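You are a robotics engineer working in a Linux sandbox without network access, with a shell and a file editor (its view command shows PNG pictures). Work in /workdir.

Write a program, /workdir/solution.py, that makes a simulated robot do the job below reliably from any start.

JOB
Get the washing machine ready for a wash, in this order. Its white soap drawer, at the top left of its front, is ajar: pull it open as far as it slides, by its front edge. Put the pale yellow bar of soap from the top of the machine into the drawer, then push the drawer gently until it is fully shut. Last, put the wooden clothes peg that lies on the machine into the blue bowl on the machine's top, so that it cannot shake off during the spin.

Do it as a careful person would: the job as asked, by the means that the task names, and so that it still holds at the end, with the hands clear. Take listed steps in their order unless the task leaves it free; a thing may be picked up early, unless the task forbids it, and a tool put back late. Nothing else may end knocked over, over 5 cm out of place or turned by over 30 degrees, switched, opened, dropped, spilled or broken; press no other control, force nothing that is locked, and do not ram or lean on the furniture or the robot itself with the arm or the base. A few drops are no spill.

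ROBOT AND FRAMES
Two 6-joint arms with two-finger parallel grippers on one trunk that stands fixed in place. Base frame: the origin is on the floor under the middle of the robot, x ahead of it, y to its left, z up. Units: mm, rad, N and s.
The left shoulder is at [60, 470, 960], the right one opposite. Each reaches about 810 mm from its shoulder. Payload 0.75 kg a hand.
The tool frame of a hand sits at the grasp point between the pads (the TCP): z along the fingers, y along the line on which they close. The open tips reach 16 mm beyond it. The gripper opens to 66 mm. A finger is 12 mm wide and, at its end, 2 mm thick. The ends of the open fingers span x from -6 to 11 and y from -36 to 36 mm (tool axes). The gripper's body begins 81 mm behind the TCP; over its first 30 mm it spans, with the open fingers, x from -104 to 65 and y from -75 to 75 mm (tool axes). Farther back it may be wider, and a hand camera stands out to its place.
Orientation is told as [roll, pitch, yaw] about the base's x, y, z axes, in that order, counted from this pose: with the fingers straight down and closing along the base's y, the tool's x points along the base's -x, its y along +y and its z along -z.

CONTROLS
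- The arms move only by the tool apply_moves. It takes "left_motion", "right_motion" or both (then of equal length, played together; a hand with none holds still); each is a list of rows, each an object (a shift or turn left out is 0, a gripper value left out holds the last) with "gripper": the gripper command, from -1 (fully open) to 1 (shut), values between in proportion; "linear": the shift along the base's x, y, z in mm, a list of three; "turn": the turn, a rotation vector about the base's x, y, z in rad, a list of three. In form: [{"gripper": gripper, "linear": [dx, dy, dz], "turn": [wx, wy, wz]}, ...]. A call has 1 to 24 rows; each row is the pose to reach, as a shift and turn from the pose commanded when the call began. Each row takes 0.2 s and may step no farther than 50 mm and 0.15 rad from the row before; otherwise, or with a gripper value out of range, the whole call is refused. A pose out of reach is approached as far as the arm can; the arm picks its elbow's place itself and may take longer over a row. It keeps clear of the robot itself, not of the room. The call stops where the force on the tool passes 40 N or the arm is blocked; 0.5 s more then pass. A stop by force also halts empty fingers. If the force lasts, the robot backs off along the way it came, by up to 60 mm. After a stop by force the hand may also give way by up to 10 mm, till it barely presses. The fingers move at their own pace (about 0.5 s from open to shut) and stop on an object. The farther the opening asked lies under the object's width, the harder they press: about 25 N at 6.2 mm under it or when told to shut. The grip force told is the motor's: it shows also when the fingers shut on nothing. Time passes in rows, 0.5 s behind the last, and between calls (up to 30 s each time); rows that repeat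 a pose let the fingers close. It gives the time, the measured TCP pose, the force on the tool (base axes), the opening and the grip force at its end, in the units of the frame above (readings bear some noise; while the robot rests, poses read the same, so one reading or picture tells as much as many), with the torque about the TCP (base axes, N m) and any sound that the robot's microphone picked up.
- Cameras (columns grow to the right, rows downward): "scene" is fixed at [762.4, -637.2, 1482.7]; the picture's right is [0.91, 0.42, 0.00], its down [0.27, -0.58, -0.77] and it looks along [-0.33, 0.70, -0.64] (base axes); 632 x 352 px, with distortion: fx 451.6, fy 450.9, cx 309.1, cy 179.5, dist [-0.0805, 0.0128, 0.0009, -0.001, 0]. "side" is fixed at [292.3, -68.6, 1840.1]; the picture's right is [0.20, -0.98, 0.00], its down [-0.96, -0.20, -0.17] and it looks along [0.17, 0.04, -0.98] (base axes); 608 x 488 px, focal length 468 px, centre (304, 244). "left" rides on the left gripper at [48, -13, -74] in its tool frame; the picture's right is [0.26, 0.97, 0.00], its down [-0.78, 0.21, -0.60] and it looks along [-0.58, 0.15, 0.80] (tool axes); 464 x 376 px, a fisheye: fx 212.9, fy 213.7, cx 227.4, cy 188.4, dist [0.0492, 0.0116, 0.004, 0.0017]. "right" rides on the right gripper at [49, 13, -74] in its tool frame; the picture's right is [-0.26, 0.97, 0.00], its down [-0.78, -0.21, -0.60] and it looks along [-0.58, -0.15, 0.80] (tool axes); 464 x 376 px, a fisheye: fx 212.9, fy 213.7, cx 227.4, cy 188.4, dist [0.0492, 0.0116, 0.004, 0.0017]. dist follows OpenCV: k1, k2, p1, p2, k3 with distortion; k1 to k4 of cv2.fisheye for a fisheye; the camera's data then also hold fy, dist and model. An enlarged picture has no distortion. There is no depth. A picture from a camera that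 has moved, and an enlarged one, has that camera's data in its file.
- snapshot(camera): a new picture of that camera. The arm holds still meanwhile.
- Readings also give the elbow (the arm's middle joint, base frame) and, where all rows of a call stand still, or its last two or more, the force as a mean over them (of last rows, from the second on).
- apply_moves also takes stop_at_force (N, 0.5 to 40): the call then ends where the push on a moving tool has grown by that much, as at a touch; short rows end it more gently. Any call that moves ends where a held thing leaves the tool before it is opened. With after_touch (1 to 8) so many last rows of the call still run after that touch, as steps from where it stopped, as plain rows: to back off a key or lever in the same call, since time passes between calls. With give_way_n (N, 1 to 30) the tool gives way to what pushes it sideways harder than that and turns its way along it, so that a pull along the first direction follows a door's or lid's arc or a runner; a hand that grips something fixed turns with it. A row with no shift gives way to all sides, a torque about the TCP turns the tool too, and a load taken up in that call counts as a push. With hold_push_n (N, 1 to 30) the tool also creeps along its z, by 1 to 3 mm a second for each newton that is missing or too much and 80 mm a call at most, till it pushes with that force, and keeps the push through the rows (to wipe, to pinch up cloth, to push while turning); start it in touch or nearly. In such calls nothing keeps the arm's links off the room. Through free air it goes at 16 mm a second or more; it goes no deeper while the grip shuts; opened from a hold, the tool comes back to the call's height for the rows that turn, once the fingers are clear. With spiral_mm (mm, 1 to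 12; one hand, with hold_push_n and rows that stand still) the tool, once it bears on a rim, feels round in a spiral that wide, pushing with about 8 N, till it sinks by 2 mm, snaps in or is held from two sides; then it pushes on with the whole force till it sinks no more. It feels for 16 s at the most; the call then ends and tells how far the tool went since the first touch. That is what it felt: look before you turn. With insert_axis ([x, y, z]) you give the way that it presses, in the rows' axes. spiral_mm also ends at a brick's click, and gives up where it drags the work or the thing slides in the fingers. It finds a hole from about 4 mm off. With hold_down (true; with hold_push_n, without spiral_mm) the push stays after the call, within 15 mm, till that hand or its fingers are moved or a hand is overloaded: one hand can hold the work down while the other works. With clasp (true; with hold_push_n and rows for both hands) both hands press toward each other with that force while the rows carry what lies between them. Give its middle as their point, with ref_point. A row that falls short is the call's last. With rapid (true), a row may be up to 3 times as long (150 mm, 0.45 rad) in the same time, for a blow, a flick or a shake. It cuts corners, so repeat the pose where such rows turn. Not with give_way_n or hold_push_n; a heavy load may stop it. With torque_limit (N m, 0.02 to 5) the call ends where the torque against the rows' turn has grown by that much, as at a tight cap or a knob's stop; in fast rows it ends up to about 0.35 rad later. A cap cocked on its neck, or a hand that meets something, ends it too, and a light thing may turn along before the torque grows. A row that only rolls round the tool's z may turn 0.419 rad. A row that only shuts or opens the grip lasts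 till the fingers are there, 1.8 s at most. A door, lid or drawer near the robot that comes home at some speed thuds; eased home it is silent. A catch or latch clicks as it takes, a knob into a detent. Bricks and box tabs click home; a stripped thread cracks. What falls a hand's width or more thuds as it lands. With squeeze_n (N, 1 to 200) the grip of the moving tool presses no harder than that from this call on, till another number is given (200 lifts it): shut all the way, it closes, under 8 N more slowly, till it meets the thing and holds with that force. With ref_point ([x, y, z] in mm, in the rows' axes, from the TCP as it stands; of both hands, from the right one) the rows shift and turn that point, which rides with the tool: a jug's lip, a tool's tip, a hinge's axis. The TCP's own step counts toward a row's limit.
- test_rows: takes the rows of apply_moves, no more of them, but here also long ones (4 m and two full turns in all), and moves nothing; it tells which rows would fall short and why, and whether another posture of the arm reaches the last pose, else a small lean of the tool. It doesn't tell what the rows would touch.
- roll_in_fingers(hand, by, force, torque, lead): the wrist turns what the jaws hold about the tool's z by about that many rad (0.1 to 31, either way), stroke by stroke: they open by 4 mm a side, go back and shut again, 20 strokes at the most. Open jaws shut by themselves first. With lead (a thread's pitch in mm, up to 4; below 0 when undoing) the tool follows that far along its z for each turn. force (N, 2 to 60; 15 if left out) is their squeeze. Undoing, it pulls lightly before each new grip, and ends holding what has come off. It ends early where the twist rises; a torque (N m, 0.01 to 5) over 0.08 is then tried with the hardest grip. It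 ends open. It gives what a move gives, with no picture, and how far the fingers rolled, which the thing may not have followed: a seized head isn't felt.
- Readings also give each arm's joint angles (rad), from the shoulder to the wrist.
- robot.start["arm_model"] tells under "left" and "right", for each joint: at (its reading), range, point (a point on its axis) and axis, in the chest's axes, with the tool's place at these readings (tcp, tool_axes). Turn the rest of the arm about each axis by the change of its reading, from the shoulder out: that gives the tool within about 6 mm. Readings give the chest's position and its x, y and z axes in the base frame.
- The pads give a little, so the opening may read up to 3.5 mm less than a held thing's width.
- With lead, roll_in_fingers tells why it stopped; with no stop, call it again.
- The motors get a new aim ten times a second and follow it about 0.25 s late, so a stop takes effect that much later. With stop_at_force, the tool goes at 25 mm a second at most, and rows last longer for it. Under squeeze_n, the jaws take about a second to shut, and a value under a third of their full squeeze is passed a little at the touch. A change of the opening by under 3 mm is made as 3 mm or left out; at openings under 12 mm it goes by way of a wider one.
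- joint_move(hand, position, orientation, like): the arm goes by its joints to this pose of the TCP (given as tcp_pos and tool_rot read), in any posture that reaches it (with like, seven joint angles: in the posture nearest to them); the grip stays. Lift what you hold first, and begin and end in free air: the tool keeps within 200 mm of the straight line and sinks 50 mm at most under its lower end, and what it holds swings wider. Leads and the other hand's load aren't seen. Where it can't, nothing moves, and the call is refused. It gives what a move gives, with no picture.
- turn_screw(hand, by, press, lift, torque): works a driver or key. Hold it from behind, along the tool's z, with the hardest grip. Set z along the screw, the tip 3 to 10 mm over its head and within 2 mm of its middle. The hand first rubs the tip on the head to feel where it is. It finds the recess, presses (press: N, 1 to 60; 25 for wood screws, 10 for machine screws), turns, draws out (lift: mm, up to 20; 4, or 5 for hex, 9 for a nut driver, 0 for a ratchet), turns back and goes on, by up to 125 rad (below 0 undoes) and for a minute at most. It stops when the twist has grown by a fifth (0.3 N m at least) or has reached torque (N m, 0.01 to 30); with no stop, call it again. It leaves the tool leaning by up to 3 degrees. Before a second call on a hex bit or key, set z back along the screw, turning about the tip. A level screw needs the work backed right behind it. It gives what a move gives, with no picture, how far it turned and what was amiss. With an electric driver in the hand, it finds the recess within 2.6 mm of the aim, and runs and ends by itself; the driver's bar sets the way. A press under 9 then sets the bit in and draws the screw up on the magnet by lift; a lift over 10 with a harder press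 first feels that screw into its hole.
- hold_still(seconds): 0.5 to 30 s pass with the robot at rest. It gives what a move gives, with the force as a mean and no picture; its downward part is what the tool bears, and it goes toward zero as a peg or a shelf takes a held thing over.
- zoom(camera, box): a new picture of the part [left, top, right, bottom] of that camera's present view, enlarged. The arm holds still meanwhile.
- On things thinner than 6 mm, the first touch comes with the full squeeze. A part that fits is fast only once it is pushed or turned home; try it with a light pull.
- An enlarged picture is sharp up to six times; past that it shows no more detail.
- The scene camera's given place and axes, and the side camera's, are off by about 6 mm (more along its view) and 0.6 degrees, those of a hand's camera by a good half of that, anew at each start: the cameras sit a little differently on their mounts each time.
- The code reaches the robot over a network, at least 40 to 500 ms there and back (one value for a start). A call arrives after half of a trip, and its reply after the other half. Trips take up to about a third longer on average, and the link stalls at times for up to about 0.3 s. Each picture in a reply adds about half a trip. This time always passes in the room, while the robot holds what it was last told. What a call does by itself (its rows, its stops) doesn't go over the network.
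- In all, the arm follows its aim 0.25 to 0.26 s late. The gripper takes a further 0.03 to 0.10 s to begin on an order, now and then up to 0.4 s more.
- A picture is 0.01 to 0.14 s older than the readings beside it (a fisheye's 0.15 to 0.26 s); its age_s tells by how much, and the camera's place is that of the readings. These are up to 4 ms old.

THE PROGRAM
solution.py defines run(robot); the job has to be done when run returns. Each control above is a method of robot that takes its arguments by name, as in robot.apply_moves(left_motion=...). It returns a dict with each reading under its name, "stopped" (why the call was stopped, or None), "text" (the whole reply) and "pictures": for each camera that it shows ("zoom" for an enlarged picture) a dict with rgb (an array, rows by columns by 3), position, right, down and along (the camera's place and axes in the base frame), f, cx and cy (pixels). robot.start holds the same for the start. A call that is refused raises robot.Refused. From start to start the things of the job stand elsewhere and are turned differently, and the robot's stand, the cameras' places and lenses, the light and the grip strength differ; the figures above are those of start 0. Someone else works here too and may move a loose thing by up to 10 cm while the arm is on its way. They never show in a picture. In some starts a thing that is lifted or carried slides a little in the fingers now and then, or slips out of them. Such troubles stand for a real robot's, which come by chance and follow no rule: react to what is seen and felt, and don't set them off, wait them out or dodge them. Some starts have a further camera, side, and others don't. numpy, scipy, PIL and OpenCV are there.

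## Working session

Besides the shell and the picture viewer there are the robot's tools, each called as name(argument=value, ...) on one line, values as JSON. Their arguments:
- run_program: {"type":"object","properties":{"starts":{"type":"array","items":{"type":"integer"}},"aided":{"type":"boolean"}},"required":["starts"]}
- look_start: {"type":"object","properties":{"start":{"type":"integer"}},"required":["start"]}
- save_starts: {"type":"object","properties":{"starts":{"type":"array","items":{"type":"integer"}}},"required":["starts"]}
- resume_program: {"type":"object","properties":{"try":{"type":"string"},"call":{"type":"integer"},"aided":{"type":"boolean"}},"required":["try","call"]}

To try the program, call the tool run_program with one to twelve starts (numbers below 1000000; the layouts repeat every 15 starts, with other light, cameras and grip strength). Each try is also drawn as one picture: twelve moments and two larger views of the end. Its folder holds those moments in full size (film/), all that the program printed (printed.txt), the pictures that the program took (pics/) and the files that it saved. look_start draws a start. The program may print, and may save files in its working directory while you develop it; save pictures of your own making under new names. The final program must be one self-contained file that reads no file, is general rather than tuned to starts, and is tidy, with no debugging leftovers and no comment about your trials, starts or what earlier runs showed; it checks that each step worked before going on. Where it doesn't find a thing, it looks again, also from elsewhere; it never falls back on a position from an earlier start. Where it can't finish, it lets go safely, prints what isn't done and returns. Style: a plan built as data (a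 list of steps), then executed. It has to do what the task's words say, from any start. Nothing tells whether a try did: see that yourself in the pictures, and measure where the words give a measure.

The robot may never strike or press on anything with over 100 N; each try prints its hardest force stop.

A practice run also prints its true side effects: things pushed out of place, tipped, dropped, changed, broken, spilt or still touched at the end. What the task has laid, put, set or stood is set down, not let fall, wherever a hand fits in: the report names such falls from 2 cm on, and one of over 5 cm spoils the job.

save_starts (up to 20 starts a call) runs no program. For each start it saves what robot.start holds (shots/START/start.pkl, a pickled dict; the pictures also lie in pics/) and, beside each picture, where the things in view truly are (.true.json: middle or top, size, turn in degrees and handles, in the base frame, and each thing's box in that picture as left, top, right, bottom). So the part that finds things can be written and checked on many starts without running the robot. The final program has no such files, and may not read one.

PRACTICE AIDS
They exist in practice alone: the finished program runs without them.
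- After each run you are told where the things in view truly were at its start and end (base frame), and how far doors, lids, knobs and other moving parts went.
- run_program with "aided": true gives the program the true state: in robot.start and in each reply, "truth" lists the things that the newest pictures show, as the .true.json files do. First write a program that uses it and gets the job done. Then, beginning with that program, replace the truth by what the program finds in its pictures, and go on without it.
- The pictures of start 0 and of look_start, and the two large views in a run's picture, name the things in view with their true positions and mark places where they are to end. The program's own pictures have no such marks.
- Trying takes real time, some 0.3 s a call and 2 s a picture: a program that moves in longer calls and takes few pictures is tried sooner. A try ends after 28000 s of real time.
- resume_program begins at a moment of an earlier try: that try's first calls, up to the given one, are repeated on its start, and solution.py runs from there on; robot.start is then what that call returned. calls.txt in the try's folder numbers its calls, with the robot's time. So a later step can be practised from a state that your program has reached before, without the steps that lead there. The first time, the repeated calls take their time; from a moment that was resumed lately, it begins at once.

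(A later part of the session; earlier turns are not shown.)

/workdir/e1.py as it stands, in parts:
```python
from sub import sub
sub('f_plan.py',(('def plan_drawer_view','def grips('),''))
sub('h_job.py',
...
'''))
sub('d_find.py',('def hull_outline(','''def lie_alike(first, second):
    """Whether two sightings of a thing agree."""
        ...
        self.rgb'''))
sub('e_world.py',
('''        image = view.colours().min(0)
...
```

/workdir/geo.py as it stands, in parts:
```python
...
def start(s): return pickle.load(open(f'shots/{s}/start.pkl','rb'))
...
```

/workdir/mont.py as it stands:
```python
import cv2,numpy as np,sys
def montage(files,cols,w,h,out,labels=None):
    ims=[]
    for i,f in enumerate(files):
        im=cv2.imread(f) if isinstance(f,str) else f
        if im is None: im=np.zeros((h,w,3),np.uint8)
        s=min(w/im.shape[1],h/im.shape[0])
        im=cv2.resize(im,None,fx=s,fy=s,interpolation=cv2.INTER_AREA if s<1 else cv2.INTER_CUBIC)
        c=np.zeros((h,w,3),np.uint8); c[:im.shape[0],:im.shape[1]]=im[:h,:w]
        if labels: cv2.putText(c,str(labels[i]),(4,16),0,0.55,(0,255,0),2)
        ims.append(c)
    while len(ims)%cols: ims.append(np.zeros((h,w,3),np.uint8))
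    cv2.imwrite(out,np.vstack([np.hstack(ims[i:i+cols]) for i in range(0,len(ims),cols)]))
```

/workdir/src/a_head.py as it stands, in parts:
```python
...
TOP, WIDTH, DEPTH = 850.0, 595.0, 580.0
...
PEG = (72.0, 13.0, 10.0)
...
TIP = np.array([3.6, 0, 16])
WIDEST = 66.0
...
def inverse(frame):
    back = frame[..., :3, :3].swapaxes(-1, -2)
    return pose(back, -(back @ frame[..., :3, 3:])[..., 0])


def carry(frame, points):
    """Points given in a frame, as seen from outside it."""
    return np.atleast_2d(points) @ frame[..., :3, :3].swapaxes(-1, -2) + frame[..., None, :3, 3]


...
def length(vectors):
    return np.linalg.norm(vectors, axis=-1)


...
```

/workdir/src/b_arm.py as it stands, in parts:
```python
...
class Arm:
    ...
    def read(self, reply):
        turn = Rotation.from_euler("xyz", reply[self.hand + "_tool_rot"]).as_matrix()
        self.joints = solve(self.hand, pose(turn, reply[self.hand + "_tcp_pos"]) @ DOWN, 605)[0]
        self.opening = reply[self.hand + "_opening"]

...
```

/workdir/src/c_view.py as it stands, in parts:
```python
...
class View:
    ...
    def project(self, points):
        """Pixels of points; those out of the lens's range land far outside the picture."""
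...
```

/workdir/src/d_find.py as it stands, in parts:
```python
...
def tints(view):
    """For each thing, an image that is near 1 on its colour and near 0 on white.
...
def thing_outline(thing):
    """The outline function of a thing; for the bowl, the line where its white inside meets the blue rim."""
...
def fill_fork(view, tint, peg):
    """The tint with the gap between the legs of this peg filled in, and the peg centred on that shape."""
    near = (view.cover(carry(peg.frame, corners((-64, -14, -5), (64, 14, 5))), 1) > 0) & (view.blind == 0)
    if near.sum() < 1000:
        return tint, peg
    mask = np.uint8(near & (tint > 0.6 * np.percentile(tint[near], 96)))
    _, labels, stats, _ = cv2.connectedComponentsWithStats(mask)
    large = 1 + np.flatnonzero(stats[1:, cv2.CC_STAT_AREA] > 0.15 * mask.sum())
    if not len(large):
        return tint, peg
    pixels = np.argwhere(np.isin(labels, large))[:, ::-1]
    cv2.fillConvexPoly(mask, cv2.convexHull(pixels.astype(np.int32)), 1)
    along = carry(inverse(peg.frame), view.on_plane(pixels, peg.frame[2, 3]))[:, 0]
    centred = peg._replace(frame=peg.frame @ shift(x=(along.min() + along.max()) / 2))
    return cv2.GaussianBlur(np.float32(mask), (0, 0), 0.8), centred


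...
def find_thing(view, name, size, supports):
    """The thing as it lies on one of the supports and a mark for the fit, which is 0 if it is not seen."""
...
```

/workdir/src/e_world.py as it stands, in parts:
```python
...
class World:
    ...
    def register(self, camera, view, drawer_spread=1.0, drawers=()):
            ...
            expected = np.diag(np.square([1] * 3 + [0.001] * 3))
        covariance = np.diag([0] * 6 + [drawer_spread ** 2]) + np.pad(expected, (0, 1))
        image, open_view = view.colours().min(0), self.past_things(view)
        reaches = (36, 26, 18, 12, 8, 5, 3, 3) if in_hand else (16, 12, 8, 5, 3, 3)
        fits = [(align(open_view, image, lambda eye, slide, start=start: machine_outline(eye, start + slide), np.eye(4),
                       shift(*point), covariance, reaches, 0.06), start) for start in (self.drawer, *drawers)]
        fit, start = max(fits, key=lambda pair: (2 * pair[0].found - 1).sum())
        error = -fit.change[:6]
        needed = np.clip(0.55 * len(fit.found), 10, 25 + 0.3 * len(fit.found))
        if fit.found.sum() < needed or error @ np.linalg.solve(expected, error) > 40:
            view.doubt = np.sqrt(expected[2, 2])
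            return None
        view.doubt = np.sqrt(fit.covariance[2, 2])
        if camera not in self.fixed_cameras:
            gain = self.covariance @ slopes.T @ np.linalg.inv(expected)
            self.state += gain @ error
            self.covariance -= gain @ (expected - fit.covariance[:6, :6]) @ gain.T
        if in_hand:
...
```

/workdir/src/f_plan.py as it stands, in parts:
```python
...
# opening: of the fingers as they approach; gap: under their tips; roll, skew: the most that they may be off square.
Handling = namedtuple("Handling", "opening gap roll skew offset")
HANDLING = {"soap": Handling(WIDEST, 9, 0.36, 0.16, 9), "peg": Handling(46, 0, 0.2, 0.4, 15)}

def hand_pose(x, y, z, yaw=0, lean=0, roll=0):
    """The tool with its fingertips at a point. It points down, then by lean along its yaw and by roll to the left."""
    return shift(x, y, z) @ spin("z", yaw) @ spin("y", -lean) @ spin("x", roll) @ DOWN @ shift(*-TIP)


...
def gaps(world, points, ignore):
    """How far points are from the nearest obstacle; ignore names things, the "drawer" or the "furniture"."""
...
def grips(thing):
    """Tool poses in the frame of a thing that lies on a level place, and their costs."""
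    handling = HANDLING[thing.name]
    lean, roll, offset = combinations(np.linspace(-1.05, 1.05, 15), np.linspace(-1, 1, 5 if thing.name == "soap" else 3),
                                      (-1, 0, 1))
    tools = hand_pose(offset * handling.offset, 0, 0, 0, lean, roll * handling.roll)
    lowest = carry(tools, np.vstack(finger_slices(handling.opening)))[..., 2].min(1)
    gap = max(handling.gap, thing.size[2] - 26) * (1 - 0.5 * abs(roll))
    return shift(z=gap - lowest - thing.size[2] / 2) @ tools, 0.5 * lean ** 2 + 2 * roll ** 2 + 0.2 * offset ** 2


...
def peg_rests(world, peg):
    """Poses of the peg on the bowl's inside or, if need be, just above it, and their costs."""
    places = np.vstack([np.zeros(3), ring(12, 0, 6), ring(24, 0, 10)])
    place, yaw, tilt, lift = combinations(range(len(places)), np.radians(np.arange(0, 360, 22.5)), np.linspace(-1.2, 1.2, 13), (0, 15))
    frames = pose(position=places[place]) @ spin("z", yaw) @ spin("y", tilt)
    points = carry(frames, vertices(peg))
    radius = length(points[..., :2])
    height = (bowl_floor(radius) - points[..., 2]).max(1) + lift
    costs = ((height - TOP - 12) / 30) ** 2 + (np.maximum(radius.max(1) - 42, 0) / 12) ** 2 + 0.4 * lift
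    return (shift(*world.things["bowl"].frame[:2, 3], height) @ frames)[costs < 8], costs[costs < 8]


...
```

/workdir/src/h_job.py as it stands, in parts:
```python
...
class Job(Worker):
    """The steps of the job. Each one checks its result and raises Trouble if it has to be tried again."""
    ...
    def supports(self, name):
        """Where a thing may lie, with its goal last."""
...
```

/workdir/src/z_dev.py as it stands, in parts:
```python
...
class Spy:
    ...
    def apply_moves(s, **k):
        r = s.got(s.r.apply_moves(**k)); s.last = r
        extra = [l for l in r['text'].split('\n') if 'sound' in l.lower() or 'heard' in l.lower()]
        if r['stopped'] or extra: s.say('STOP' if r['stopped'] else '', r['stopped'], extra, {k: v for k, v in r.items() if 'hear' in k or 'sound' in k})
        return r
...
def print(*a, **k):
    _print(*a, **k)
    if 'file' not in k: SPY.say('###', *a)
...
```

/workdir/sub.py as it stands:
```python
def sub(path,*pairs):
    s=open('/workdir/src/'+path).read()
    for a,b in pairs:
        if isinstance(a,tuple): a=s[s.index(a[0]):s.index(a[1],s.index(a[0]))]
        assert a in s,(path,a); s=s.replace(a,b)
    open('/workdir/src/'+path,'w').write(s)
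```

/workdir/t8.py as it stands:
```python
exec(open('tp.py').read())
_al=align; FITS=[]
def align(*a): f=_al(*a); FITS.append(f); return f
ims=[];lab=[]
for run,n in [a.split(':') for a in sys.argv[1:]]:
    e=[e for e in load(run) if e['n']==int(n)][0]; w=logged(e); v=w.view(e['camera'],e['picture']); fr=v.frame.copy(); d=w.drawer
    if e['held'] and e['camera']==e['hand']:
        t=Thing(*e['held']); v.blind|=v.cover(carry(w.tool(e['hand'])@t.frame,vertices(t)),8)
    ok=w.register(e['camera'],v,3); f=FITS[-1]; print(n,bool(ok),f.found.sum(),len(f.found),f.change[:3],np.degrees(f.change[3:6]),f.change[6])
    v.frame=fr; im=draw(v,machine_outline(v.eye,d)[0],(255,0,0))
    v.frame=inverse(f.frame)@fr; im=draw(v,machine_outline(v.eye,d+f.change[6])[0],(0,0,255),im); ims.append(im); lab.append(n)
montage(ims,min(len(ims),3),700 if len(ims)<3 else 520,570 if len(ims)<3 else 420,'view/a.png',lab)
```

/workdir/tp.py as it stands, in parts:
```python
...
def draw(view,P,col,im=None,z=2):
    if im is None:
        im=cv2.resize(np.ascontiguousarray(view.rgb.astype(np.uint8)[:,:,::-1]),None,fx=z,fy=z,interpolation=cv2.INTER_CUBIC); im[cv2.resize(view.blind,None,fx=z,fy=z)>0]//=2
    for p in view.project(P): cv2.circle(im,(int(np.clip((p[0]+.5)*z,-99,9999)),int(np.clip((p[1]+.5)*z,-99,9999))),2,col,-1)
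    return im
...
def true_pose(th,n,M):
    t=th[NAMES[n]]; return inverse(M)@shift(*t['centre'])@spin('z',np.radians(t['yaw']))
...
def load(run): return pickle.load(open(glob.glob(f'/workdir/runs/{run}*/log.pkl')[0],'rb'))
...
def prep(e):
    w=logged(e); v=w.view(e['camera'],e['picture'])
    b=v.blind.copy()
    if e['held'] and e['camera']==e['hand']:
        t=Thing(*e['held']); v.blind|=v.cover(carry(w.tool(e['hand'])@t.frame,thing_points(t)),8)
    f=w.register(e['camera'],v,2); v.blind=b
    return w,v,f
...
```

```bash
cd /workdir; for s in 12 1 11; do echo == $s; n=$(grep -n "done: push" runs/019_start$s/dev.txt | cut -d: -f1); tail -n +$n runs/019_start$s/dev.txt | sed 's/  */ /g; s/\[ /[/g; s/ \]/]/g' | cut -c1-170; done
```

```text
== 12
[93 t164] ### done: push the drawer shut
[93 t164] PICK peg right cost 7.8 turn -169 y0.00 l0.60 r0.20 [15. 0. 1.9]
[94 t169] travel right [7.6 -192.8 927.3] y-0.70 l0.60 r0.20 miss [0.9 0.1 -0.5] span 536
[95 t169] look right 28/29 sl 0/0 ch [0.2 0.2 0.3] [-0. -0.1 0.1] d 0.0/-0.0
[95 t169] spot peg 1 (array([45.5, -194. , 850.9]), (72.0, 13.0, 10.0), 'err [-0.1 0.5 -4.1] 0 tilt 0')
[96 t170] grip 46 -> 46.0
[97 t172] glide r [29.6 -197.6 895.3] miss [-0.6 -2. -0.9] F [-17.4 -19.1 -0.2]
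[98 t172] look right 16/16 sl 0/0 ch [0.1 -0. 0.1] [-0. -0.1 0.] d 0.0/-0.0
[98 t172] spot peg 1 (array([43.9, -193.1, 851.]), (72.0, 13.0, 10.0), 'err [-1.7 1.4 -4.] -0 tilt 0')
[99 t174] glide r [37.5 -200.1 881.5] miss [-0.1 0.2 -0.2] F [-16.8 -18.9 0.7]
[100 t176] glide r [46.8 -203.5 863.8] miss [-1.6 -0.7 -5.2] T F [-20.9 -19.3 5.4]
[101 t178] grip 0 -> 11.2
[102 t180] glide r [49.6 -203.9 897.] miss [-0.1 1.8 2.2] F [-0.3 0.3 -9.]
[103 t180] look right 21/21 sl 0/0 ch [0. -0.1 -0.1] [-0.1 0. 0.] d 0.0/-0.0
[103 t180] held y0.00 l0.60 r0.20 [15. -0. 1.9] err [0.6 1.5 -6.] -7 tilt 12
[103 t180] REST True [95. -358.8 891.5] tilt 23 y-0.39 l1.00 r0.20
[104 t184] travel right [95.5 -362.5 961.2] y-0.39 l1.00 r0.20 miss [-0.2 -0.8 -1.9] span 578
[105 t184] look right 45/48 sl 0/0 ch [-0.1 -1.1 0.6] [0.2 -0.5 -0.4] d 0.0/-0.0
[105 t184] held y0.00 l0.60 r0.20 [15. -0. 1.9] err [0.8 2.2 -3.6] -7 tilt 24
[105 t184] spot bowl 1 (array([119.7, -357.2, 876.2]), (140.0, 140.0, 53.0), 'err [-3. 0.6 -0.8] -58 tilt 0')
[105 t184] REST True [95.7 -357.2 891.5] tilt 23 y-0.39 l1.00 r0.20
[106 t186] glide r [96.1 -360.8 945.2] miss [0.4 0.7 0.5] F [5. 3.4 7.6]
[107 t188] glide r [96.1 -360.8 927.9] miss [-0.5 1.7 0.2] F [7.4 5.6 5.7]
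[108 t190] glide r [96.1 -360.8 906.6] miss [-0.1 -0.3 -0.9] T F [4. 2.1 4.6]
[109 t192] grip 29.0 -> 28.8
[110 t194] glide r [95.8 -359.3 960.9] miss [-0.3 -2.3 1.4] F [-1.2 -1.2 -9.5]
[111 t195] grip 66.0 -> 66.0
[112 t195] look right 47/50 sl 0/0 ch [-0.2 -0.2 -1.] [-0.1 0. -0.1] d 0.0/-0.0
[112 t195] spot bowl 1 (array([113.3, -357.7, 876.9]), (140.0, 140.0, 53.0), 'err [-3.1 0.9 -0.1] -53 tilt 0')
[112 t195] spot peg 1 (array([111.6, -361.4, 861.6]), (72.0, 13.0, 10.0), 'err [4.5 -0.7 -3.4] -1 tilt 0')
[112 t195] ### done: put the peg into the bowl
[113 t201] travel right [-369.2 -275.8 1164.2] y-0.04 l0.60 r0.00 miss [2.3 2.5 -0.7] span 405
== 1
[89 t199] ### done: push the drawer shut
[89 t199] PICK peg left cost 2.4 turn 11 y0.00 l-0.15 r0.00 [15. 0. -4.3]
[90 t207] travel right [-360.9 -277.5 1165.] y-0.04 l0.60 r0.00 miss [1. -0.6 1.8] span 403
[92 t215] travel left [224.4 -77.2 935.7] y1.59 l-0.15 r0.00 miss [0.2 0.3 0.7] span 573
[93 t215] look left 52/52 sl 0/0 ch [1.2 -1.2 -1.1] [-0. -0.3 -0.1] d 0.0/0.0
[93 t215] spot peg 1 (array([217.3, -106.8, 852.]), (72.0, 13.0, 10.0), 'err [-5.8 0.7 -3.] 0 tilt 0')
[94 t217] grip 46 -> 45.9
[95 t220] glide l [219.9 -81. 896.6] miss [0.1 0.4 1.8] F [6. -1.6 5.8]
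[96 t220] look left 35/35 sl 0/0 ch [-0.2 -0.3 -0.7] [-0. 0. 0.] d 0.0/0.0
[96 t220] spot peg 1 (array([217.4, -107.2, 852.7]), (72.0, 13.0, 10.0), 'err [-5.7 0.3 -2.3] 0 tilt 0')
[97 t222] glide l [220.1 -84.1 879.6] miss [0.3 -0.7 -0.8] F [5.2 -2.1 6.]
[98 t225] glide l [220.1 -86.5 859.7] miss [0.6 0.4 -4.4] T F [1.5 -0.5 11.6]
[99 t226] grip 0 -> 10.8
[100 t228] glide l [218.8 -87.6 894.2] miss [0.1 1.6 -1.3] F [5.3 -1.8 -6.8]
[101 t228] look left 22/22 sl 0/0 ch [-0. -0.1 -0.3] [0. 0. 0.] d 0.0/0.0
[101 t228] held y0.00 l-0.15 r0.00 [15. 0. -4.3] err [-5.9 -1.2 -2.2] -1 tilt 0
[101 t228] REST True [137.1 -265.3 893.7] tilt 69 y-1.57 l1.05 r0.00
[104 t244] travel left [137.1 -262.6 982.4] y-1.57 l1.05 r0.00 miss [0.6 0. 0.2] span 581
[105 t244] look left 59/59 sl 0/0 ch [-0.9 0.3 -1.3] [0.2 0.1 -0.2] d 0.0/0.0
[105 t244] held y0.00 l-0.15 r0.00 [15. 0. -4.3] err [-4.3 0.7 -1.] -2 tilt 70
[105 t244] spot bowl 1 (array([127.2, -289. , 877.7]), (140.0, 140.0, 53.0), 'err [-4. -0.5 0.7] -8 tilt 0')
[105 t244] REST True [134.6 -266.2 893.7] tilt 69 y-1.57 l1.05 r0.00
[106 t246] glide l [134.6 -263.5 980.5] miss [-0.1 -0.1 2.3] F [-26.4 17.8 -2.6]
[107 t248] glide l [134.6 -263.5 957.9] miss [1.2 0. -0.6] F [2. -0.3 4.2]
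[108 t250] glide l [134.6 -263.5 937.5] miss [1.6 -0.8 -0.4] F [5.2 -3. 6.1]
[109 t252] glide l [134.6 -263.5 913.2] miss [0.3 0.4 -4.7] T F [2.4 -1.3 7.9]
[110 t254] grip 29.0 -> 28.8
[111 t257] glide l [134.3 -264. 987.2] miss [-6. -0.6 -0.1] F [3.3 -2.6 -8.4]
[112 t259] grip 66.0 -> 66.0
[113 t259] look left 64/64 sl 0/0 ch [-0.1 0.1 -0.3] [0. 0. -0.1] d 0.0/0.0
[113 t259] spot bowl 1 (array([127.2, -289.3, 877.6]), (140.0, 140.0, 53.0), 'err [-3.9 -0.8 0.6] -8 tilt 0')
[113 t259] spot peg 1 NOT FOUND
[114 t259] look scene 22/29 sl 6/6 ch [-0.1 -0. 0.] [0. 0. 0.] d 0.0/0.0
[115 t259] look right 49/59 sl 6/7 ch [-1.4 -3.1 -2.1] [-0.4 0.7 -1.] d 0.0/0.0
[116 t259] look left 62/62 sl 0/0 ch [0.2 0.3 -0.9] [0.3 0. -0.] d 0.0/0.0
[117 t259] look side 34/39 sl 9/9 ch [-0.1 0.1 -0.] [0. 0. -0.] d 0.0/0.0
[117 t259] spot peg 4 (array([136. , -300.9, 865.3]), (72.0, 13.0, 10.0), 'err [-1.5 -3.2 0.3] 0 tilt 0')
[117 t259] ### done: put the peg into the bowl
[118 t268] travel left [141.8 221.4 1165.] y-1.54 l0.60 r-0.00 miss [2.9 0.4 -2.7] span 405
== 11
[102 t221] ### done: push the drawer shut
[102 t221] PICK peg right cost 0.7 turn 0 y0.00 l0.60 r0.00 [-15. 0. -2.2]
[103 t228] travel left [-228.4 191.9 1164.4] y-0.74 l0.60 r-0.00 miss [-0.3 -2.9 1.6] span 405
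[104 t233] travel right [40.2 -339.7 924.9] y0.07 l0.60 r0.00 miss [0.2 -2.3 3.7] span 500
[105 t233] look right NOFIT d 0.0/-0.0
[105 t233] spot peg 1 (array([96.2, -342.5, 846.2]), (72.0, 13.0, 10.0), 'err [-19.8 -8. -8.8] -1 tilt 0')
[106 t235] grip 46 -> 46.0
[107 t237] glide r [56. -344.9 887.3] miss [-2.5 1.1 -2.2] F [-13.8 -9.3 1.3]
[108 t237] look right NOFIT d 0.0/-0.0
[108 t237] spot peg 1 (array([92.8, -342.9, 845.2]), (72.0, 13.0, 10.0), 'err [-23.2 -8.4 -9.8] -0 tilt 0')
[109 t240] glide r [54.7 -345.3 883.3] miss [0.6 -0.1 1.1] F [5. 3.5 6.3]
[110 t242] glide r [63.4 -344.8 870.5] miss [0.7 0.3 1.] F [-16.6 -11.2 0.8]
[111 t244] glide r [71.7 -344.2 854.2] miss [-1.3 -1.3 -4.7] T F [-16.3 -8. 5.]
[112 t245] grip 0 -> 11.0
[113 t247] glide r [75.9 -346.2 889.] miss [0.6 1.1 -0.2] F [-2.6 -1.2 -9.4]
[114 t247] look right 19/24 sl 0/0 ch [-0.3 -2.4 -8.8] [-0. 0.4 -0.2] d 0.0/-0.0
[114 t247] held y0.00 l0.60 r0.00 [-15. 0. -2.2] err [-20.2 -7.1 0.3] -2 tilt 1
[114 t247] REST True [166.5 -532.6 870.5] tilt 11 y0.00 l0.40 r0.00
[115 t253] travel right [148.4 -532.6 952.5] y0.00 l0.40 r0.00 miss [-1.4 -2. 1.] span 567
[116 t253] look right 18/21 sl 0/0 ch [0.4 -5. -0.1] [-0.1 -0.1 -0.] d 0.0/-0.0
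[116 t253] held y0.00 l0.60 r0.00 [-15. 0. -2.2] err [-20.5 -1.1 2.7] -1 tilt 12
[116 t253] spot bowl 1 (array([162.1, -533.3, 877.]), (140.0, 140.0, 53.0), 'err [-6.9 0.2 -0.] -71 tilt 0')
[116 t253] REST True [162.1 -533.3 870.5] tilt 11 y0.00 l0.40 r0.00
[117 t256] glide r [144. -533.3 948.7] miss [-0.1 0.5 0.] F [31. 5.8 3.7]
[118 t258] glide r [144. -533.3 928.2] miss [0.5 2.3 -3.1] F [5.6 1.3 6.]
[119 t260] glide r [144. -533.3 907.8] miss [0.6 -1. 1.5] F [6. 0.6 7.4]
[120 t262] glide r [144. -533.3 883.4] miss [-1.4 -1.9 -1.3] T F [4.4 2. 7.1]
[121 t263] grip 29.0 -> 29.0
[122 t266] glide r [145.1 -532.1 951.5] miss [0.9 1.1 -2.1] F [17.3 3.9 -0.9]
[123 t268] grip 66.0 -> 66.0
[124 t268] look right 32/34 sl 0/0 ch [0.1 -0.4 0.] [-0. -0. -0.1] d 0.0/-0.0
[124 t268] spot bowl 1 (array([165.8, -531.5, 877.3]), (140.0, 140.0, 53.0), 'err [-7.2 -0. 0.3] -68 tilt 0')
[124 t268] spot peg 1 (array([172.5, -530.4, 863.]), (72.0, 13.0, 10.0), 'err [-8.5 0.1 -2.] -0 tilt 0')
[124 t268] ### done: put the peg into the bowl
[125 t273] travel right [-222.5 -515.6 1164.4] y0.75 l0.60 r0.00 miss [-2. 1.5 1.5] span 400
```

View /workdir/runs/019_start1/film.png

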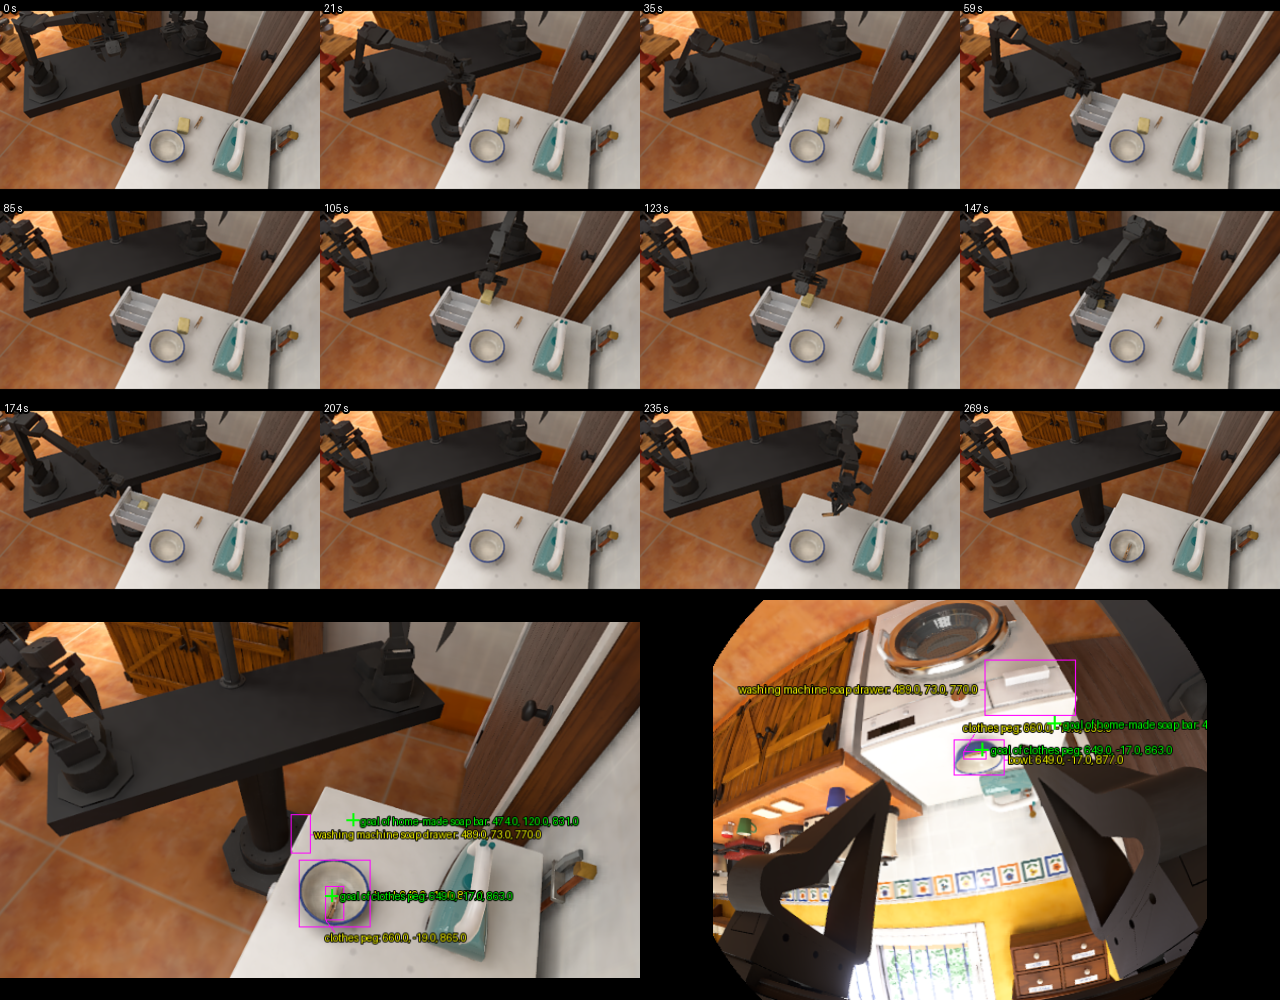

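```bash
cd /workdir; python3 t8.py 019_start11:105 019_start11:108 019_start11:114
```

```text
105 False 8 10 [-0.5 -0.5 -6.9] [ 0.1  0.2 -0.1] 0.0
108 False 6 8 [-0.9  1.5 -5.7] [ 0.3  0.2 -0.1] 0.0
114 True 19 24 [-0.3 -2.4 -8.8] [-0.   0.4 -0.2] 0.0
```

View /workdir/view/a.png

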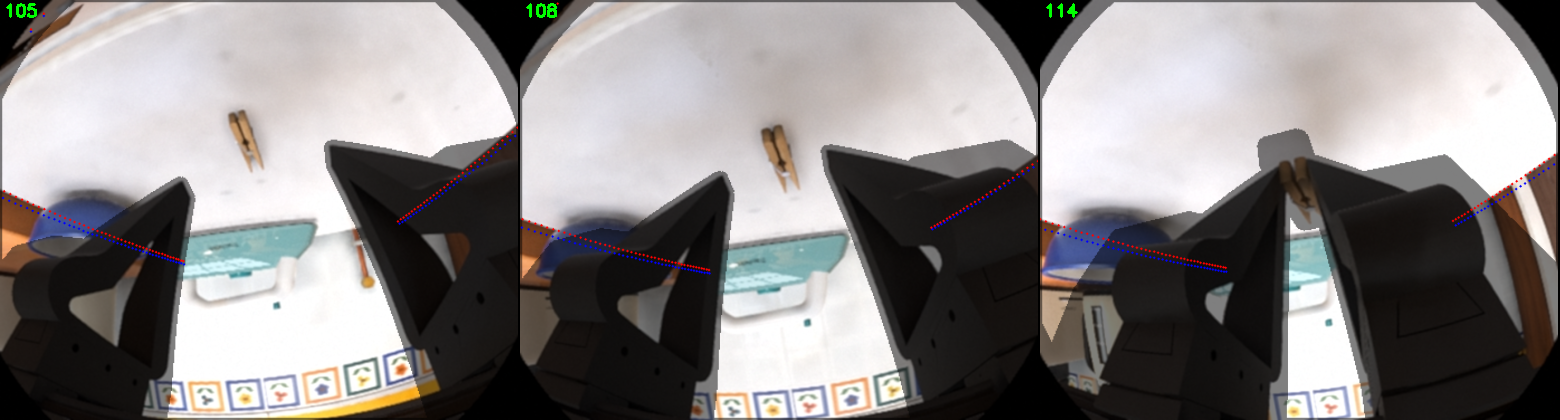

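```bash
cd /workdir; cat > t15.py <<'EOF'
exec(open('tp.py').read())
ims=[];lab=[];half=60
_ff=fill_fork; FF=[]
def fill_fork(*a): o=_ff(*a); FF.append(o); return o
for run,n in [a.split(':') for a in sys.argv[1:]]:
    e=[e for e in load(run) if e['n']==int(n)][0]; w,v,f=prep(e); FF.clear()
    class J: world=w
    t,q=find_thing(v,'peg',PEG,Job.supports(J,'peg')); T=true_pose(e['truth'],'peg',e['M'])
    u=np.clip(v.project(T[:3,3][None])[0].astype(int),0,[v.rgb.shape[1],v.rgb.shape[0]])
    cut=lambda im,z=1: cv2.resize(np.pad(im,((half*z,half*z),(half*z,half*z),(0,0)))[u[1]*z:(u[1]+2*half)*z,u[0]*z:(u[0]+2*half)*z],(240,240),interpolation=cv2.INTER_CUBIC)
    g=lambda t: cv2.cvtColor(np.clip(t*170,0,255).astype(np.uint8),cv2.COLOR_GRAY2BGR)
    im=draw(v,np.zeros((0,3)),(0,0,0))
    if t: 
        for p in v.project(carry(t.frame,thing_outline(t)(carry(inverse(t.frame),v.eye)[0],0)[0])): cv2.circle(im,(int((p[0]+.5)*2),int((p[1]+.5)*2)),1,(0,0,255),-1)
    print(run,n,bool(f),f'{q:.2f}',t and carry(inverse(T),t.frame[:3,3])[0],t and (t.frame-T)[:3,3])
    ims.append(np.vstack([cut(im,2),cut(g(tints(v)['peg'])),cut(g(FF[0][0] if FF else tints(v)['peg']))])); lab.append(f'{run[9:]}:{n}')
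montage(ims,len(ims),200,600,'view/a.png',lab)
EOF
python3 t15.py 019_start11:105 019_start11:108 018_start11:424 019_start12:98 019_start1:96 019_start1:113 017_start4:31 018_start13:31
```

```text
019_start11 105 False 0.73 [20.1  6.6 -9. ] [-19.6  -8.   -9. ]
019_start11 108 False 0.61 [23.5  6.8 -9.5] [-23.   -8.4  -9.5]
018_start11 424 False 0.89 [-3.1  6.4 -2.9] [ 3.5 -6.1 -2.9]
019_start12 98 True 0.95 [-2.1 -0.5 -4. ] [-1.7  1.4 -4. ]
019_start1 96 True 0.98 [-0.8  5.6 -2.3] [-5.7  0.3 -2.3]
019_start1 113 True 0.00 [25.9 -4.1  0.4] [ -4.6 -25.9   0.4]
017_start4 31 True 0.00 [-10.   -4.8  -2.4] [10.7 -2.8 -2.4]
018_start13 31 True 0.00 [10.1  5.1 -2.7] [ 1.2 11.2 -2.7]
```

View /workdir/view/a.png

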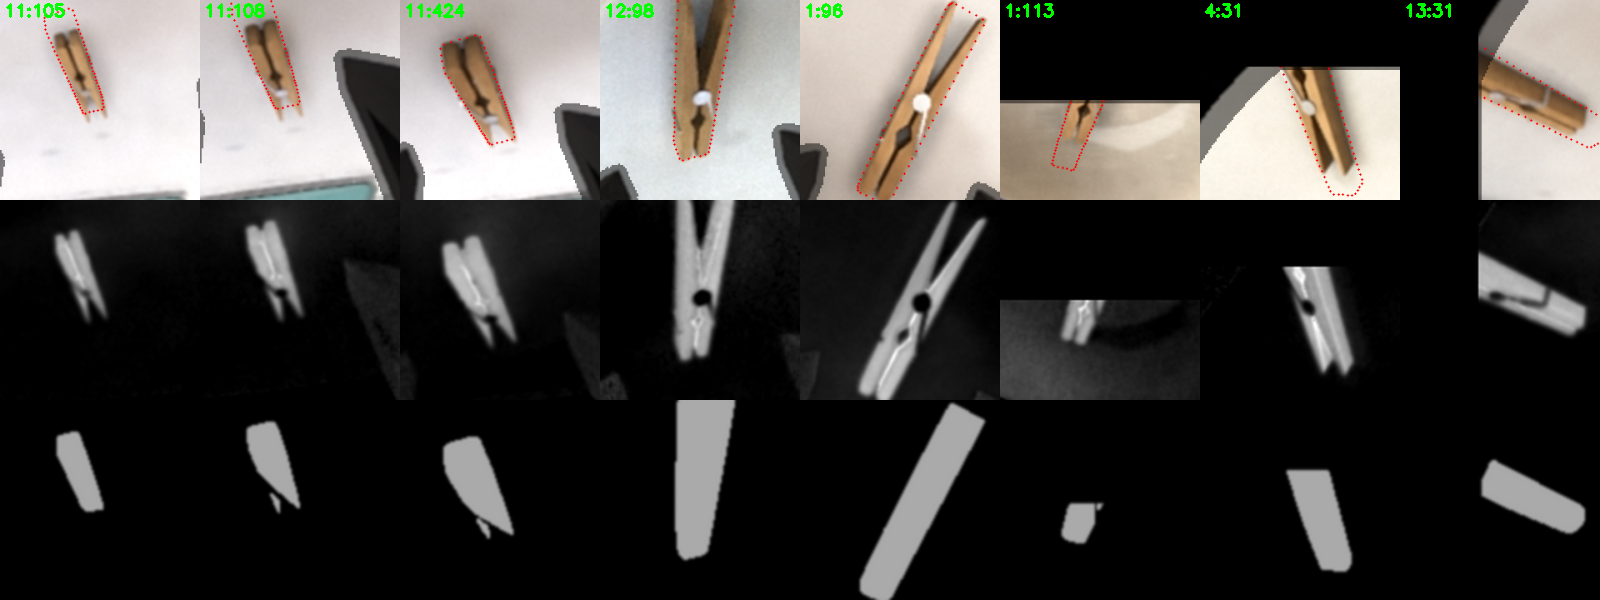

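```bash
cd /workdir; cat t13.py; cat > e2.py <<'EOF'
from sub import sub
sub('d_find.py',('tint > 0.6 * np.percentile(tint[near], 96)','tint > 0.5 * np.percentile(tint[near], 96)'),('> 0.15 * mask.sum())','> 0.03 * mask.sum())'))
sub('e_world.py',('np.clip(0.55 * len(fit.found), 10, 25 + 0.3 * len(fit.found))','min(2 + 0.5 * len(fit.found), 25 + 0.3 * len(fit.found))'),
('if fit.found.sum() < needed or','if fit.found.sum() < max(needed, 6) or'))
sub('f_plan.py',('Handling(WIDEST, 9, 0.36, 0.16, 9)','Handling(WIDEST, 9, 0.36, 0.16, (-9, 0, 9))'),('Handling(46, 0, 0.2, 0.4, 15)','Handling(46, 0, 0.2, 0.4, (-24, -13, 0, 13, 24))'),
('roll skew offset")','roll skew offsets")'),
('''                                      (-1, 0, 1))
    tools = hand_pose(offset * handling.offset,''','''                                      handling.offsets)
    tools = hand_pose(offset,'''),
('0.5 * lean ** 2 + 2 * roll ** 2 + 0.2 * offset ** 2','0.5 * lean ** 2 + 2 * roll ** 2 + (offset / 0.33 / thing.size[0]) ** 2'),
('costs = ((height - TOP - 12) / 30) ** 2 + (np.maximum(radius.max(1) - 42, 0) / 12) ** 2 + 0.4 * lift','''drop = height - TOP - 15  # by which its middle sinks when it is let go
    costs = (drop / 20) ** 2 + np.clip(drop - 14, 0, 8) * 0.7 + (np.maximum(radius.max(1) - 42, 0) / 12) ** 2 + 0.25 * lift'''),
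('np.linspace(-1.2, 1.2, 13), (0, 15))','np.linspace(-1.05, 1.05, 15), (0, 12))'),
('[costs < 8], costs[costs < 8]','[costs < 10], costs[costs < 10]'))
EOF
python3 e2.py; python3 t15.py 019_start11:105 019_start11:108 018_start11:424 018_start11:195;  time python3 t13.py 0 1 2 3 4 5 6 7 8 9 10 11 12 13 14
```

```text
exec(open('t3.py').read().split("if __name__")[0])
for s in map(int,sys.argv[1:]):
    w=true_world(s); w.drawer=0; del w.things['soap']; print(s,chain(w,'peg'),flush=True)
019_start11 105 True 0.83 [ 6.4  6.2 -1.5] [-6.  -6.6 -1.5]
019_start11 108 True 0.83 [ 9.2  8.3 -0.7] [-8.6 -8.9 -0.7]
018_start11 424 False 0.89 [-1.4  6.  -1.8] [ 1.8 -5.9 -1.8]
018_start11 195 False 0.76 [12.9  8.3 -7.5] [-12.3  -9.2  -7.5]
0 
      peg right cost 8.0 G y0.00 l0.60 r0.00 off [ 0.   0.  -2.2] skew 0 span 558 -> relay [ 100. -375.  855.] tilt 0 tool y-0.39 l0.60 r-0.00 span 547 crowd 0.0 3s
      peg right cost 7.6 G y0.00 l0.90 r0.00 off [-24.    0.   -1.2] skew 11 span 480 -> goal [ 170.6 -228.7  876.4] tilt 0 tool y0.79 l0.90 r0.00 span 565 crowd 4.4 3s
1 
      peg left cost 9.2 G y0.00 l0.75 r0.00 off [-24.    0.   -1.7] skew 0 span 462 -> goal [ 125.2 -278.1  874.8] tilt 9 tool y-1.57 l0.90 r0.00 span 566 crowd 7.2 4s
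2 
      peg right cost 1.1 G y0.00 l0.45 r0.00 off [-13.    0.   -2.9] skew -11 span 569 -> goal [ 112.  -458.5  868.9] tilt 9 tool y0.39 l0.30 r0.00 span 506 crowd 0.0 3s
3 
      peg right cost 0.2 G y0.00 l0.45 r0.00 off [ 0.   0.  -2.9] skew 0 span 543 -> goal [ 151.  -479.5  868.9] tilt 9 tool y0.39 l0.30 r0.00 span 531 crowd 0.0 4s
4 
      peg left cost 3.0 G y0.00 l0.60 r0.00 off [ 0.   0.  -2.2] skew 0 span 487 -> relay [  45. -195.  855.] tilt 0 tool y0.39 l0.60 r0.00 span 564 crowd 0.0 4s
      peg right cost 0.9 G y0.00 l0.90 r0.00 off [ 0.   0.  -1.2] skew 0 span 564 -> goal [ 109.  -381.5  876.8] tilt 26 tool y0.79 l0.45 r0.00 span 548 crowd 0.0 4s
5 
      peg right cost 0.2 G y0.00 l0.45 r0.00 off [ 0.   0.  -2.9] skew 0 span 549 -> goal [  92.  -431.5  868.9] tilt 9 tool y0.39 l0.30 r0.00 span 491 crowd 0.0 3s
6 
      peg right cost 0.9 G y0.00 l0.75 r0.00 off [ 0.   0.  -1.7] skew 11 span 563 -> goal [ 119.  -347.1  875.9] tilt 17 tool y0.79 l0.45 r0.00 span 548 crowd 0.0 3s
7 
      peg right cost 0.1 G y0.00 l0.45 r0.00 off [ 0.   0.  -2.9] skew 0 span 518 -> goal [ 160.  -448.5  868.9] tilt 9 tool y0.39 l0.30 r0.00 span 548 crowd 0.0 3s
8 
      peg right cost 5.1 G y0.00 l1.05 r0.00 off [-24.    0.   -0.7] skew -11 span 443 -> goal [ 229.6 -294.4  876.7] tilt 17 tool y0.79 l0.75 r-0.00 span 570 crowd 2.1 3s
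9 
      peg right cost 0.2 G y0.00 l0.30 r0.00 off [ 0.   0.  -3.6] skew 0 span 560 -> goal [ 128.  -509.5  868.9] tilt 9 tool y0.00 l0.15 r0.00 span 525 crowd 0.0 4s
10 
      peg right cost 0.0 G y0.00 l0.15 r0.00 off [ 0.   0.  -4.3] skew 0 span 540 -> goal [ 120.  -507.5  864. ] tilt 0 tool y0.39 l0.15 r0.00 span 526 crowd 0.0 4s
11 
      peg right cost 0.8 G y0.00 l0.75 r0.00 off [ 0.   0.  -1.7] skew 0 span 521 -> goal [ 163.  -523.1  874.3] tilt 17 tool y0.39 l0.45 r-0.00 span 551 crowd 0.2 3s
12 
      peg right cost 7.1 G y0.00 l0.90 r0.00 off [ 0.   0.  -1.2] skew 11 span 534 -> goal [ 103.3 -371.9  877.6] tilt 0 tool y-0.39 l0.90 r0.00 span 569 crowd 4.1 3s
13 
      peg right cost 4.1 G y0.00 l0.75 r0.00 off [-24.    0.   -1.7] skew 0 span 442 -> goal [ 263.  -447.1  874.4] tilt 9 tool y0.39 l0.60 r0.00 span 576 crowd 1.1 4s
14 
      peg left cost 6.0 G y0.00 l-1.05 r0.00 off [24.   0.  -0.8] skew 0 span 522 -> goal [ 163.7 -297.7  876.5] tilt 17 tool y1.96 l-0.75 r0.00 span 572 crowd 2.7 3s
real	0m59.150s
user	0m58.236s
sys	0m1.104s
```

```bash
cd /workdir; cat t3.py
```

```text
exec(open('tp.py').read())
def true_world(s):
    st=geo.start(s); M=MF(s); th=geo.truth(s); w=world_from(st); w.assume(M[0,3],M[1,3],np.radians(yaw_of(M)))
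    for n in NAMES: 
        T=true_pose(th,n,M); w.things[n]=Thing(n,shift(z=TOP+SIZES[n][0][2]/2-T[2,3])@T,SIZES[n][0])
    w.iron=np.array([(300,-450),(420,-100.)])
    return w
def ang(G):
    R=(G@inverse(DOWN))[:3,:3]; y,l,r=Rotation.from_matrix(R).as_euler('ZYX'); return f'y{y:.2f} l{-l:.2f} r{r:.2f}'
def chain(w,n):
    o=''
    for k in range(4):
        t=time.time(); T=Transfer(w,n,RELAY_COST+.8*k)
        try: h,turn,G=T.best_pick()
        except Trouble as e: return o+str(e)
        tool=w.things[n].frame@turn@G
        rest,goal=T.best_rest(h,G)
        o+=f'\n      {n} {h} cost {T.cost:.1f} G {ang(G)} off {carry(G,TIP)[0]} skew {(yaw_of(turn)+90)%180-90:.0f} span {w.joints_for(h,tool)[1]:.0f}'
        if rest is None: return o+' NO REST'
        o+=f' -> {"goal" if goal else "relay"} {rest[:3,3]} tilt {np.degrees(np.arccos(rest[2,2])):.0f} tool {ang(rest@G)} span {w.joints_for(h,rest@G)[1]:.0f} crowd {crowding(w,rest@G,T.holding,(n,)):.1f} {time.time()-t:.0f}s'
        w.things[n]=w.things[n]._replace(frame=rest)
        if goal: return o
    return o
if __name__=='__main__':
  for s in range(int(sys.argv[1]),int(sys.argv[2])):
    w=true_world(s); h,S=plan_pull(w); o=f'{s} pull {h} y {carry(S[2],TIP)[0,1]:.0f} {ang(S[2])} span {w.joints_for(h,S)[1].round()} cr {crowding(w,S,hand_points(44),("drawer","furniture")).max():.1f}'
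    w.drawer=200; o+=chain(w,'soap')
    h,S=plan_push(w); o+=f'\n   push {h} y {carry(S[2],TIP)[0,1]:.0f} {ang(S[1])} -> {ang(S[3])} span {w.joints_for(h,S)[1].round()} cr {crowding(w,S,hand_points(0),("drawer",))}'
    w.drawer=0; del w.things['soap']; o+=chain(w,'peg'); print(o,flush=True)
```

```bash
cd /workdir; python3 - <<'EOF'
s=open('t3.py').read()
s=s.replace("""{time.time()-t:.0f}s'
""","""{time.time()-t:.0f}s'
        g=gaps(w,carry(rest@G,T.holding),(n,)); lev=length(T.holding-TIP); want=np.minimum(0.2*np.maximum(lev-abs(T.holding[:,1])*(T.holding[:,2]>-20),0),12+.06*lev); k=(want-g).argmax()
        o+=f' worst {T.holding[k]} room {g[k]:.0f} at {carry(rest@G,T.holding[k])[0]}; min {g.min():.0f} {T.holding[g.argmin()]}'
""")
open('t3.py','w').write(s)
EOF
python3 t13.py 0 1 8 12 13 14 | sed 's/.*-> //'
```

```text
0 
relay [ 100. -375.  855.] tilt 0 tool y-0.39 l0.60 r-0.00 span 547 crowd 0.0 3s worst [  8.5 -10.5  16. ] room 0 at [  92.2 -383.2  850. ]; min 0 [  8.5 -12.8  16. ]
goal [ 170.6 -228.7  876.4] tilt 0 tool y0.79 l0.90 r0.00 span 565 crowd 4.4 3s worst [ 19.  -33.5 -35. ] room 0 at [ 142.3 -304.4  894.9]; min 0 [ 19.  -33.5 -35. ]
1 
goal [ 125.2 -278.1  874.8] tilt 9 tool y-1.57 l0.90 r0.00 span 566 crowd 7.2 4s worst [ 14.  -12.9 -10. ] room -3 at [ 112.3 -227.8  877.5]; min -3 [ 11.2 -18.1   3. ]
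8 
goal [ 229.6 -294.4  876.7] tilt 17 tool y0.79 l0.75 r-0.00 span 570 crowd 2.1 4s worst [ 16.5 -28.5 -22.5] room 1 at [ 208.1 -356.1  902.5]; min 0 [ 14.   12.9 -10. ]
12 
goal [ 103.3 -371.9  877.6] tilt 0 tool y-0.39 l0.90 r0.00 span 569 crowd 4.1 3s worst [ 25.5  34.5 -40.5] room 2 at [  63.  -317.9  894.4]; min 0 [ 19.   33.5 -35. ]
13 
goal [ 263.  -447.1  874.4] tilt 9 tool y0.39 l0.60 r0.00 span 576 crowd 1.1 4s worst [ 25.5 -34.5 -40.5] room 8 at [ 207.9 -507.3  910.6]; min 5 [ 16.5  28.5 -22.5]
14 
goal [ 163.7 -297.7  876.5] tilt 17 tool y1.96 l-0.75 r0.00 span 572 crowd 2.7 4s worst [-19.   15.3 -35. ] room 2 at [ 121.  -234.8  904.7]; min 0 [-14.8 -28.5 -22.5]
```

```bash
cd /workdir; for r in runs/01[789]_*; do echo -n "$r "; grep -E "REST True" $r/dev.txt | tail -1 | sed 's/  */ /g' | tr '\n' ' '; grep -E " glide .* T " $r/dev.txt | tail -1 | sed 's/.*miss/miss/; s/  */ /g' | tr '\n' ' ';  grep -E "held" $r/dev.txt | tail -1 | sed 's/.*err/err/; s/  */ /g'; done
```

```text
runs/017_start0 [109 t232] REST True [ 173.7 -254.3 884.6] tilt 0 y0.70 l0.75 r-0.00 miss [-0.6 -0.4 3.2] T F [9.8 5.5 7.9] err [-2.7 -2.4 0.4] -1 tilt 0
runs/017_start2 [106 t202] REST True [ 96.3 -471.1 872.4] tilt 17 y0.70 l0.30 r-0.00 miss [-1.1 1.1 -4.9] T F [-5.2 -2. 9.7] err [-1.4 1.1 -1.8] 1 tilt 18
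runs/017_start4 [157 t289] REST True [ 118.2 -380.4 874. ] tilt 17 y0.70 l0.45 r0.00 miss [-1.1 -0.8 -4.2] T F [7.8 3.8 9.9] err [ 2.7 6.1 -1.2] 0 tilt 17
runs/017_start7 [103 t190] REST True [ 156.5 -427.6 871.2] tilt 0 y0.35 l0.30 r0.00 miss [-0.6 -1.1 -2.6] T F [6.7 2.2 8.4] err [-2.9 4.3 -0.3] 1 tilt 1
runs/017_start8 [110 t220] REST True [ 234.2 -325.3 891.3] tilt 52 y-2.79 l-0.90 r0.00 miss [ 0.4 0.8 -2. ] T F [-10.6 -7.1 6.6] err [-1.7 -4.3 -1. ] -2 tilt 50
runs/017_start9 [103 t229] REST True [ 124.4 -507.3 864.6] tilt 0 y0.00 l0.30 r0.00 miss [-1.8 0.2 -2.1] T F [2.2 1.8 7.7] err [-4.7 2.5 -0.8] -1 tilt 0
runs/018_start10 [109 t208] REST True [ 115. -513.2 864.6] tilt 0 y0.35 l0.15 r0.00 miss [-1.2 0.4 -3.4] T F [ 8.3 6. 13.1] err [-3.8 -5. -0. ] -0 tilt 2
runs/018_start11 [432 t679] REST True [ 167.6 -538.6 874. ] tilt 17 y0.35 l0.45 r0.00 miss [-0.8 -0.6 -4.3] T F [-18.8 -10.2 6.6] err [-2. -5.9 0.9] 0 tilt 18
runs/018_start12 [107 t190] REST True [ 105.2 -370.1 892. ] tilt 0 y-0.35 l0.90 r0.00 miss [-1.2 -1. -2.8] T F [-13. -18.6 6.2] err [-6.3 2.1 -2.6] 1 tilt 0
runs/018_start13 [104 t232] REST True [ 233.3 -460. 884.4] tilt 17 y0.00 l0.75 r0.00 miss [-0.3 -1.2 0.3] T F [-18.2 -9.9 1.3] err [-4.5 -2.5 -3.2] 0 tilt 17
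runs/018_start14 [40 t81] REST True [-92. -68.3 756.1] tilt 0 y-1.57 l-0.03 r0.01 miss [ 1.5 -0.1 -0.3] T F [-20.3 -30.4 8.6] err [-1.7 0.6 -3.1] 0 tilt 0
runs/018_start16 [115 t211] REST True [ 127.2 -271.5 891.3] tilt 52 y-1.40 l1.05 r0.00 miss [-0.8 0.2 -1.7] T F [ 3.3 -2. 8.1] err [-3.9 -1.2 -0.6] -0 tilt 52
runs/019_start0 [141 t290] REST True [ 155.2 -268.1 893.6] tilt 69 y0.79 l1.05 r0.00 miss [ -1.4 -2.6 -10.6] T F [4.8 2.4 8.9] err [-17. -15.8 4.3] -2 tilt 101
runs/019_start1 [105 t244] REST True [ 134.6 -266.2 893.7] tilt 69 y-1.57 l1.05 r0.00 miss [ 0.3 0.4 -4.7] T F [ 2.4 -1.3 7.9] err [-4.3 0.7 -1. ] -2 tilt 70
runs/019_start11 [116 t253] REST True [ 162.1 -533.3 870.5] tilt 11 y0.00 l0.40 r0.00 miss [-1.4 -1.9 -1.3] T F [4.4 2. 7.1] err [-20.5 -1.1 2.7] -1 tilt 12
runs/019_start12 [105 t184] REST True [ 95.7 -357.2 891.5] tilt 23 y-0.39 l1.00 r0.20 miss [-0.1 -0.3 -0.9] T F [4. 2.1 4.6] err [ 0.8 2.2 -3.6] -7 tilt 24
runs/019_start13 [127 t272] REST True [ 241.9 -457.1 891.8] tilt 69 y3.14 l-0.90 r0.00 miss [-0.6 0.1 0.2] T F [5.2 4.8 7.4] err [-8.6 -1.2 -8.4] -2 tilt 69
runs/019_start14 [84 t177] REST True [ 140.3 -273.1 893.7] tilt 69 y-1.57 l0.90 r0.00 miss [-0.2 -0.1 -6.4] T F [ 6.9 -4. 8.3] err [-3.3 1.7 0.4] -1 tilt 68
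```

```bash
cd /workdir; sed -n '105,114p' runs/019_start1/calls.txt | cut -c1-200; cp solution.py keep_dev.py; cat > solution.py <<'EOF'
def run(robot):
    def mv(rows):
        r = robot.apply_moves(left_motion=rows); print(r['left_tcp_pos'], r['left_force'], r['left_opening'], r.get('heard'), [(t['centre'], t.get('tilt')) for t in r.get('truth', []) if 'peg' in t['name'] or t['name'] == 'bowl']); return r
    print(robot.start['left_tcp_pos'])
    for k in range(3): mv([{'linear': [0, 0, -2]}, {'linear': [0, 0, -3]}, {'linear': [0, 0, -3]}])
    mv([{'gripper': 1 - 2 * 29 / 66}] * 2)
    mv([{'linear': [0, 0, z]} for z in range(12, 100, 12)])
EOF
```

```text
105 243.9 s snapshot
106 245.8 s apply_moves
107 247.8 s apply_moves
108 249.8 s apply_moves
109 252.3 s apply_moves
110 254.2 s apply_moves
111 257.1 s apply_moves
112 258.7 s apply_moves
113 259.1 s snapshot
114 260.0 s snapshot
```

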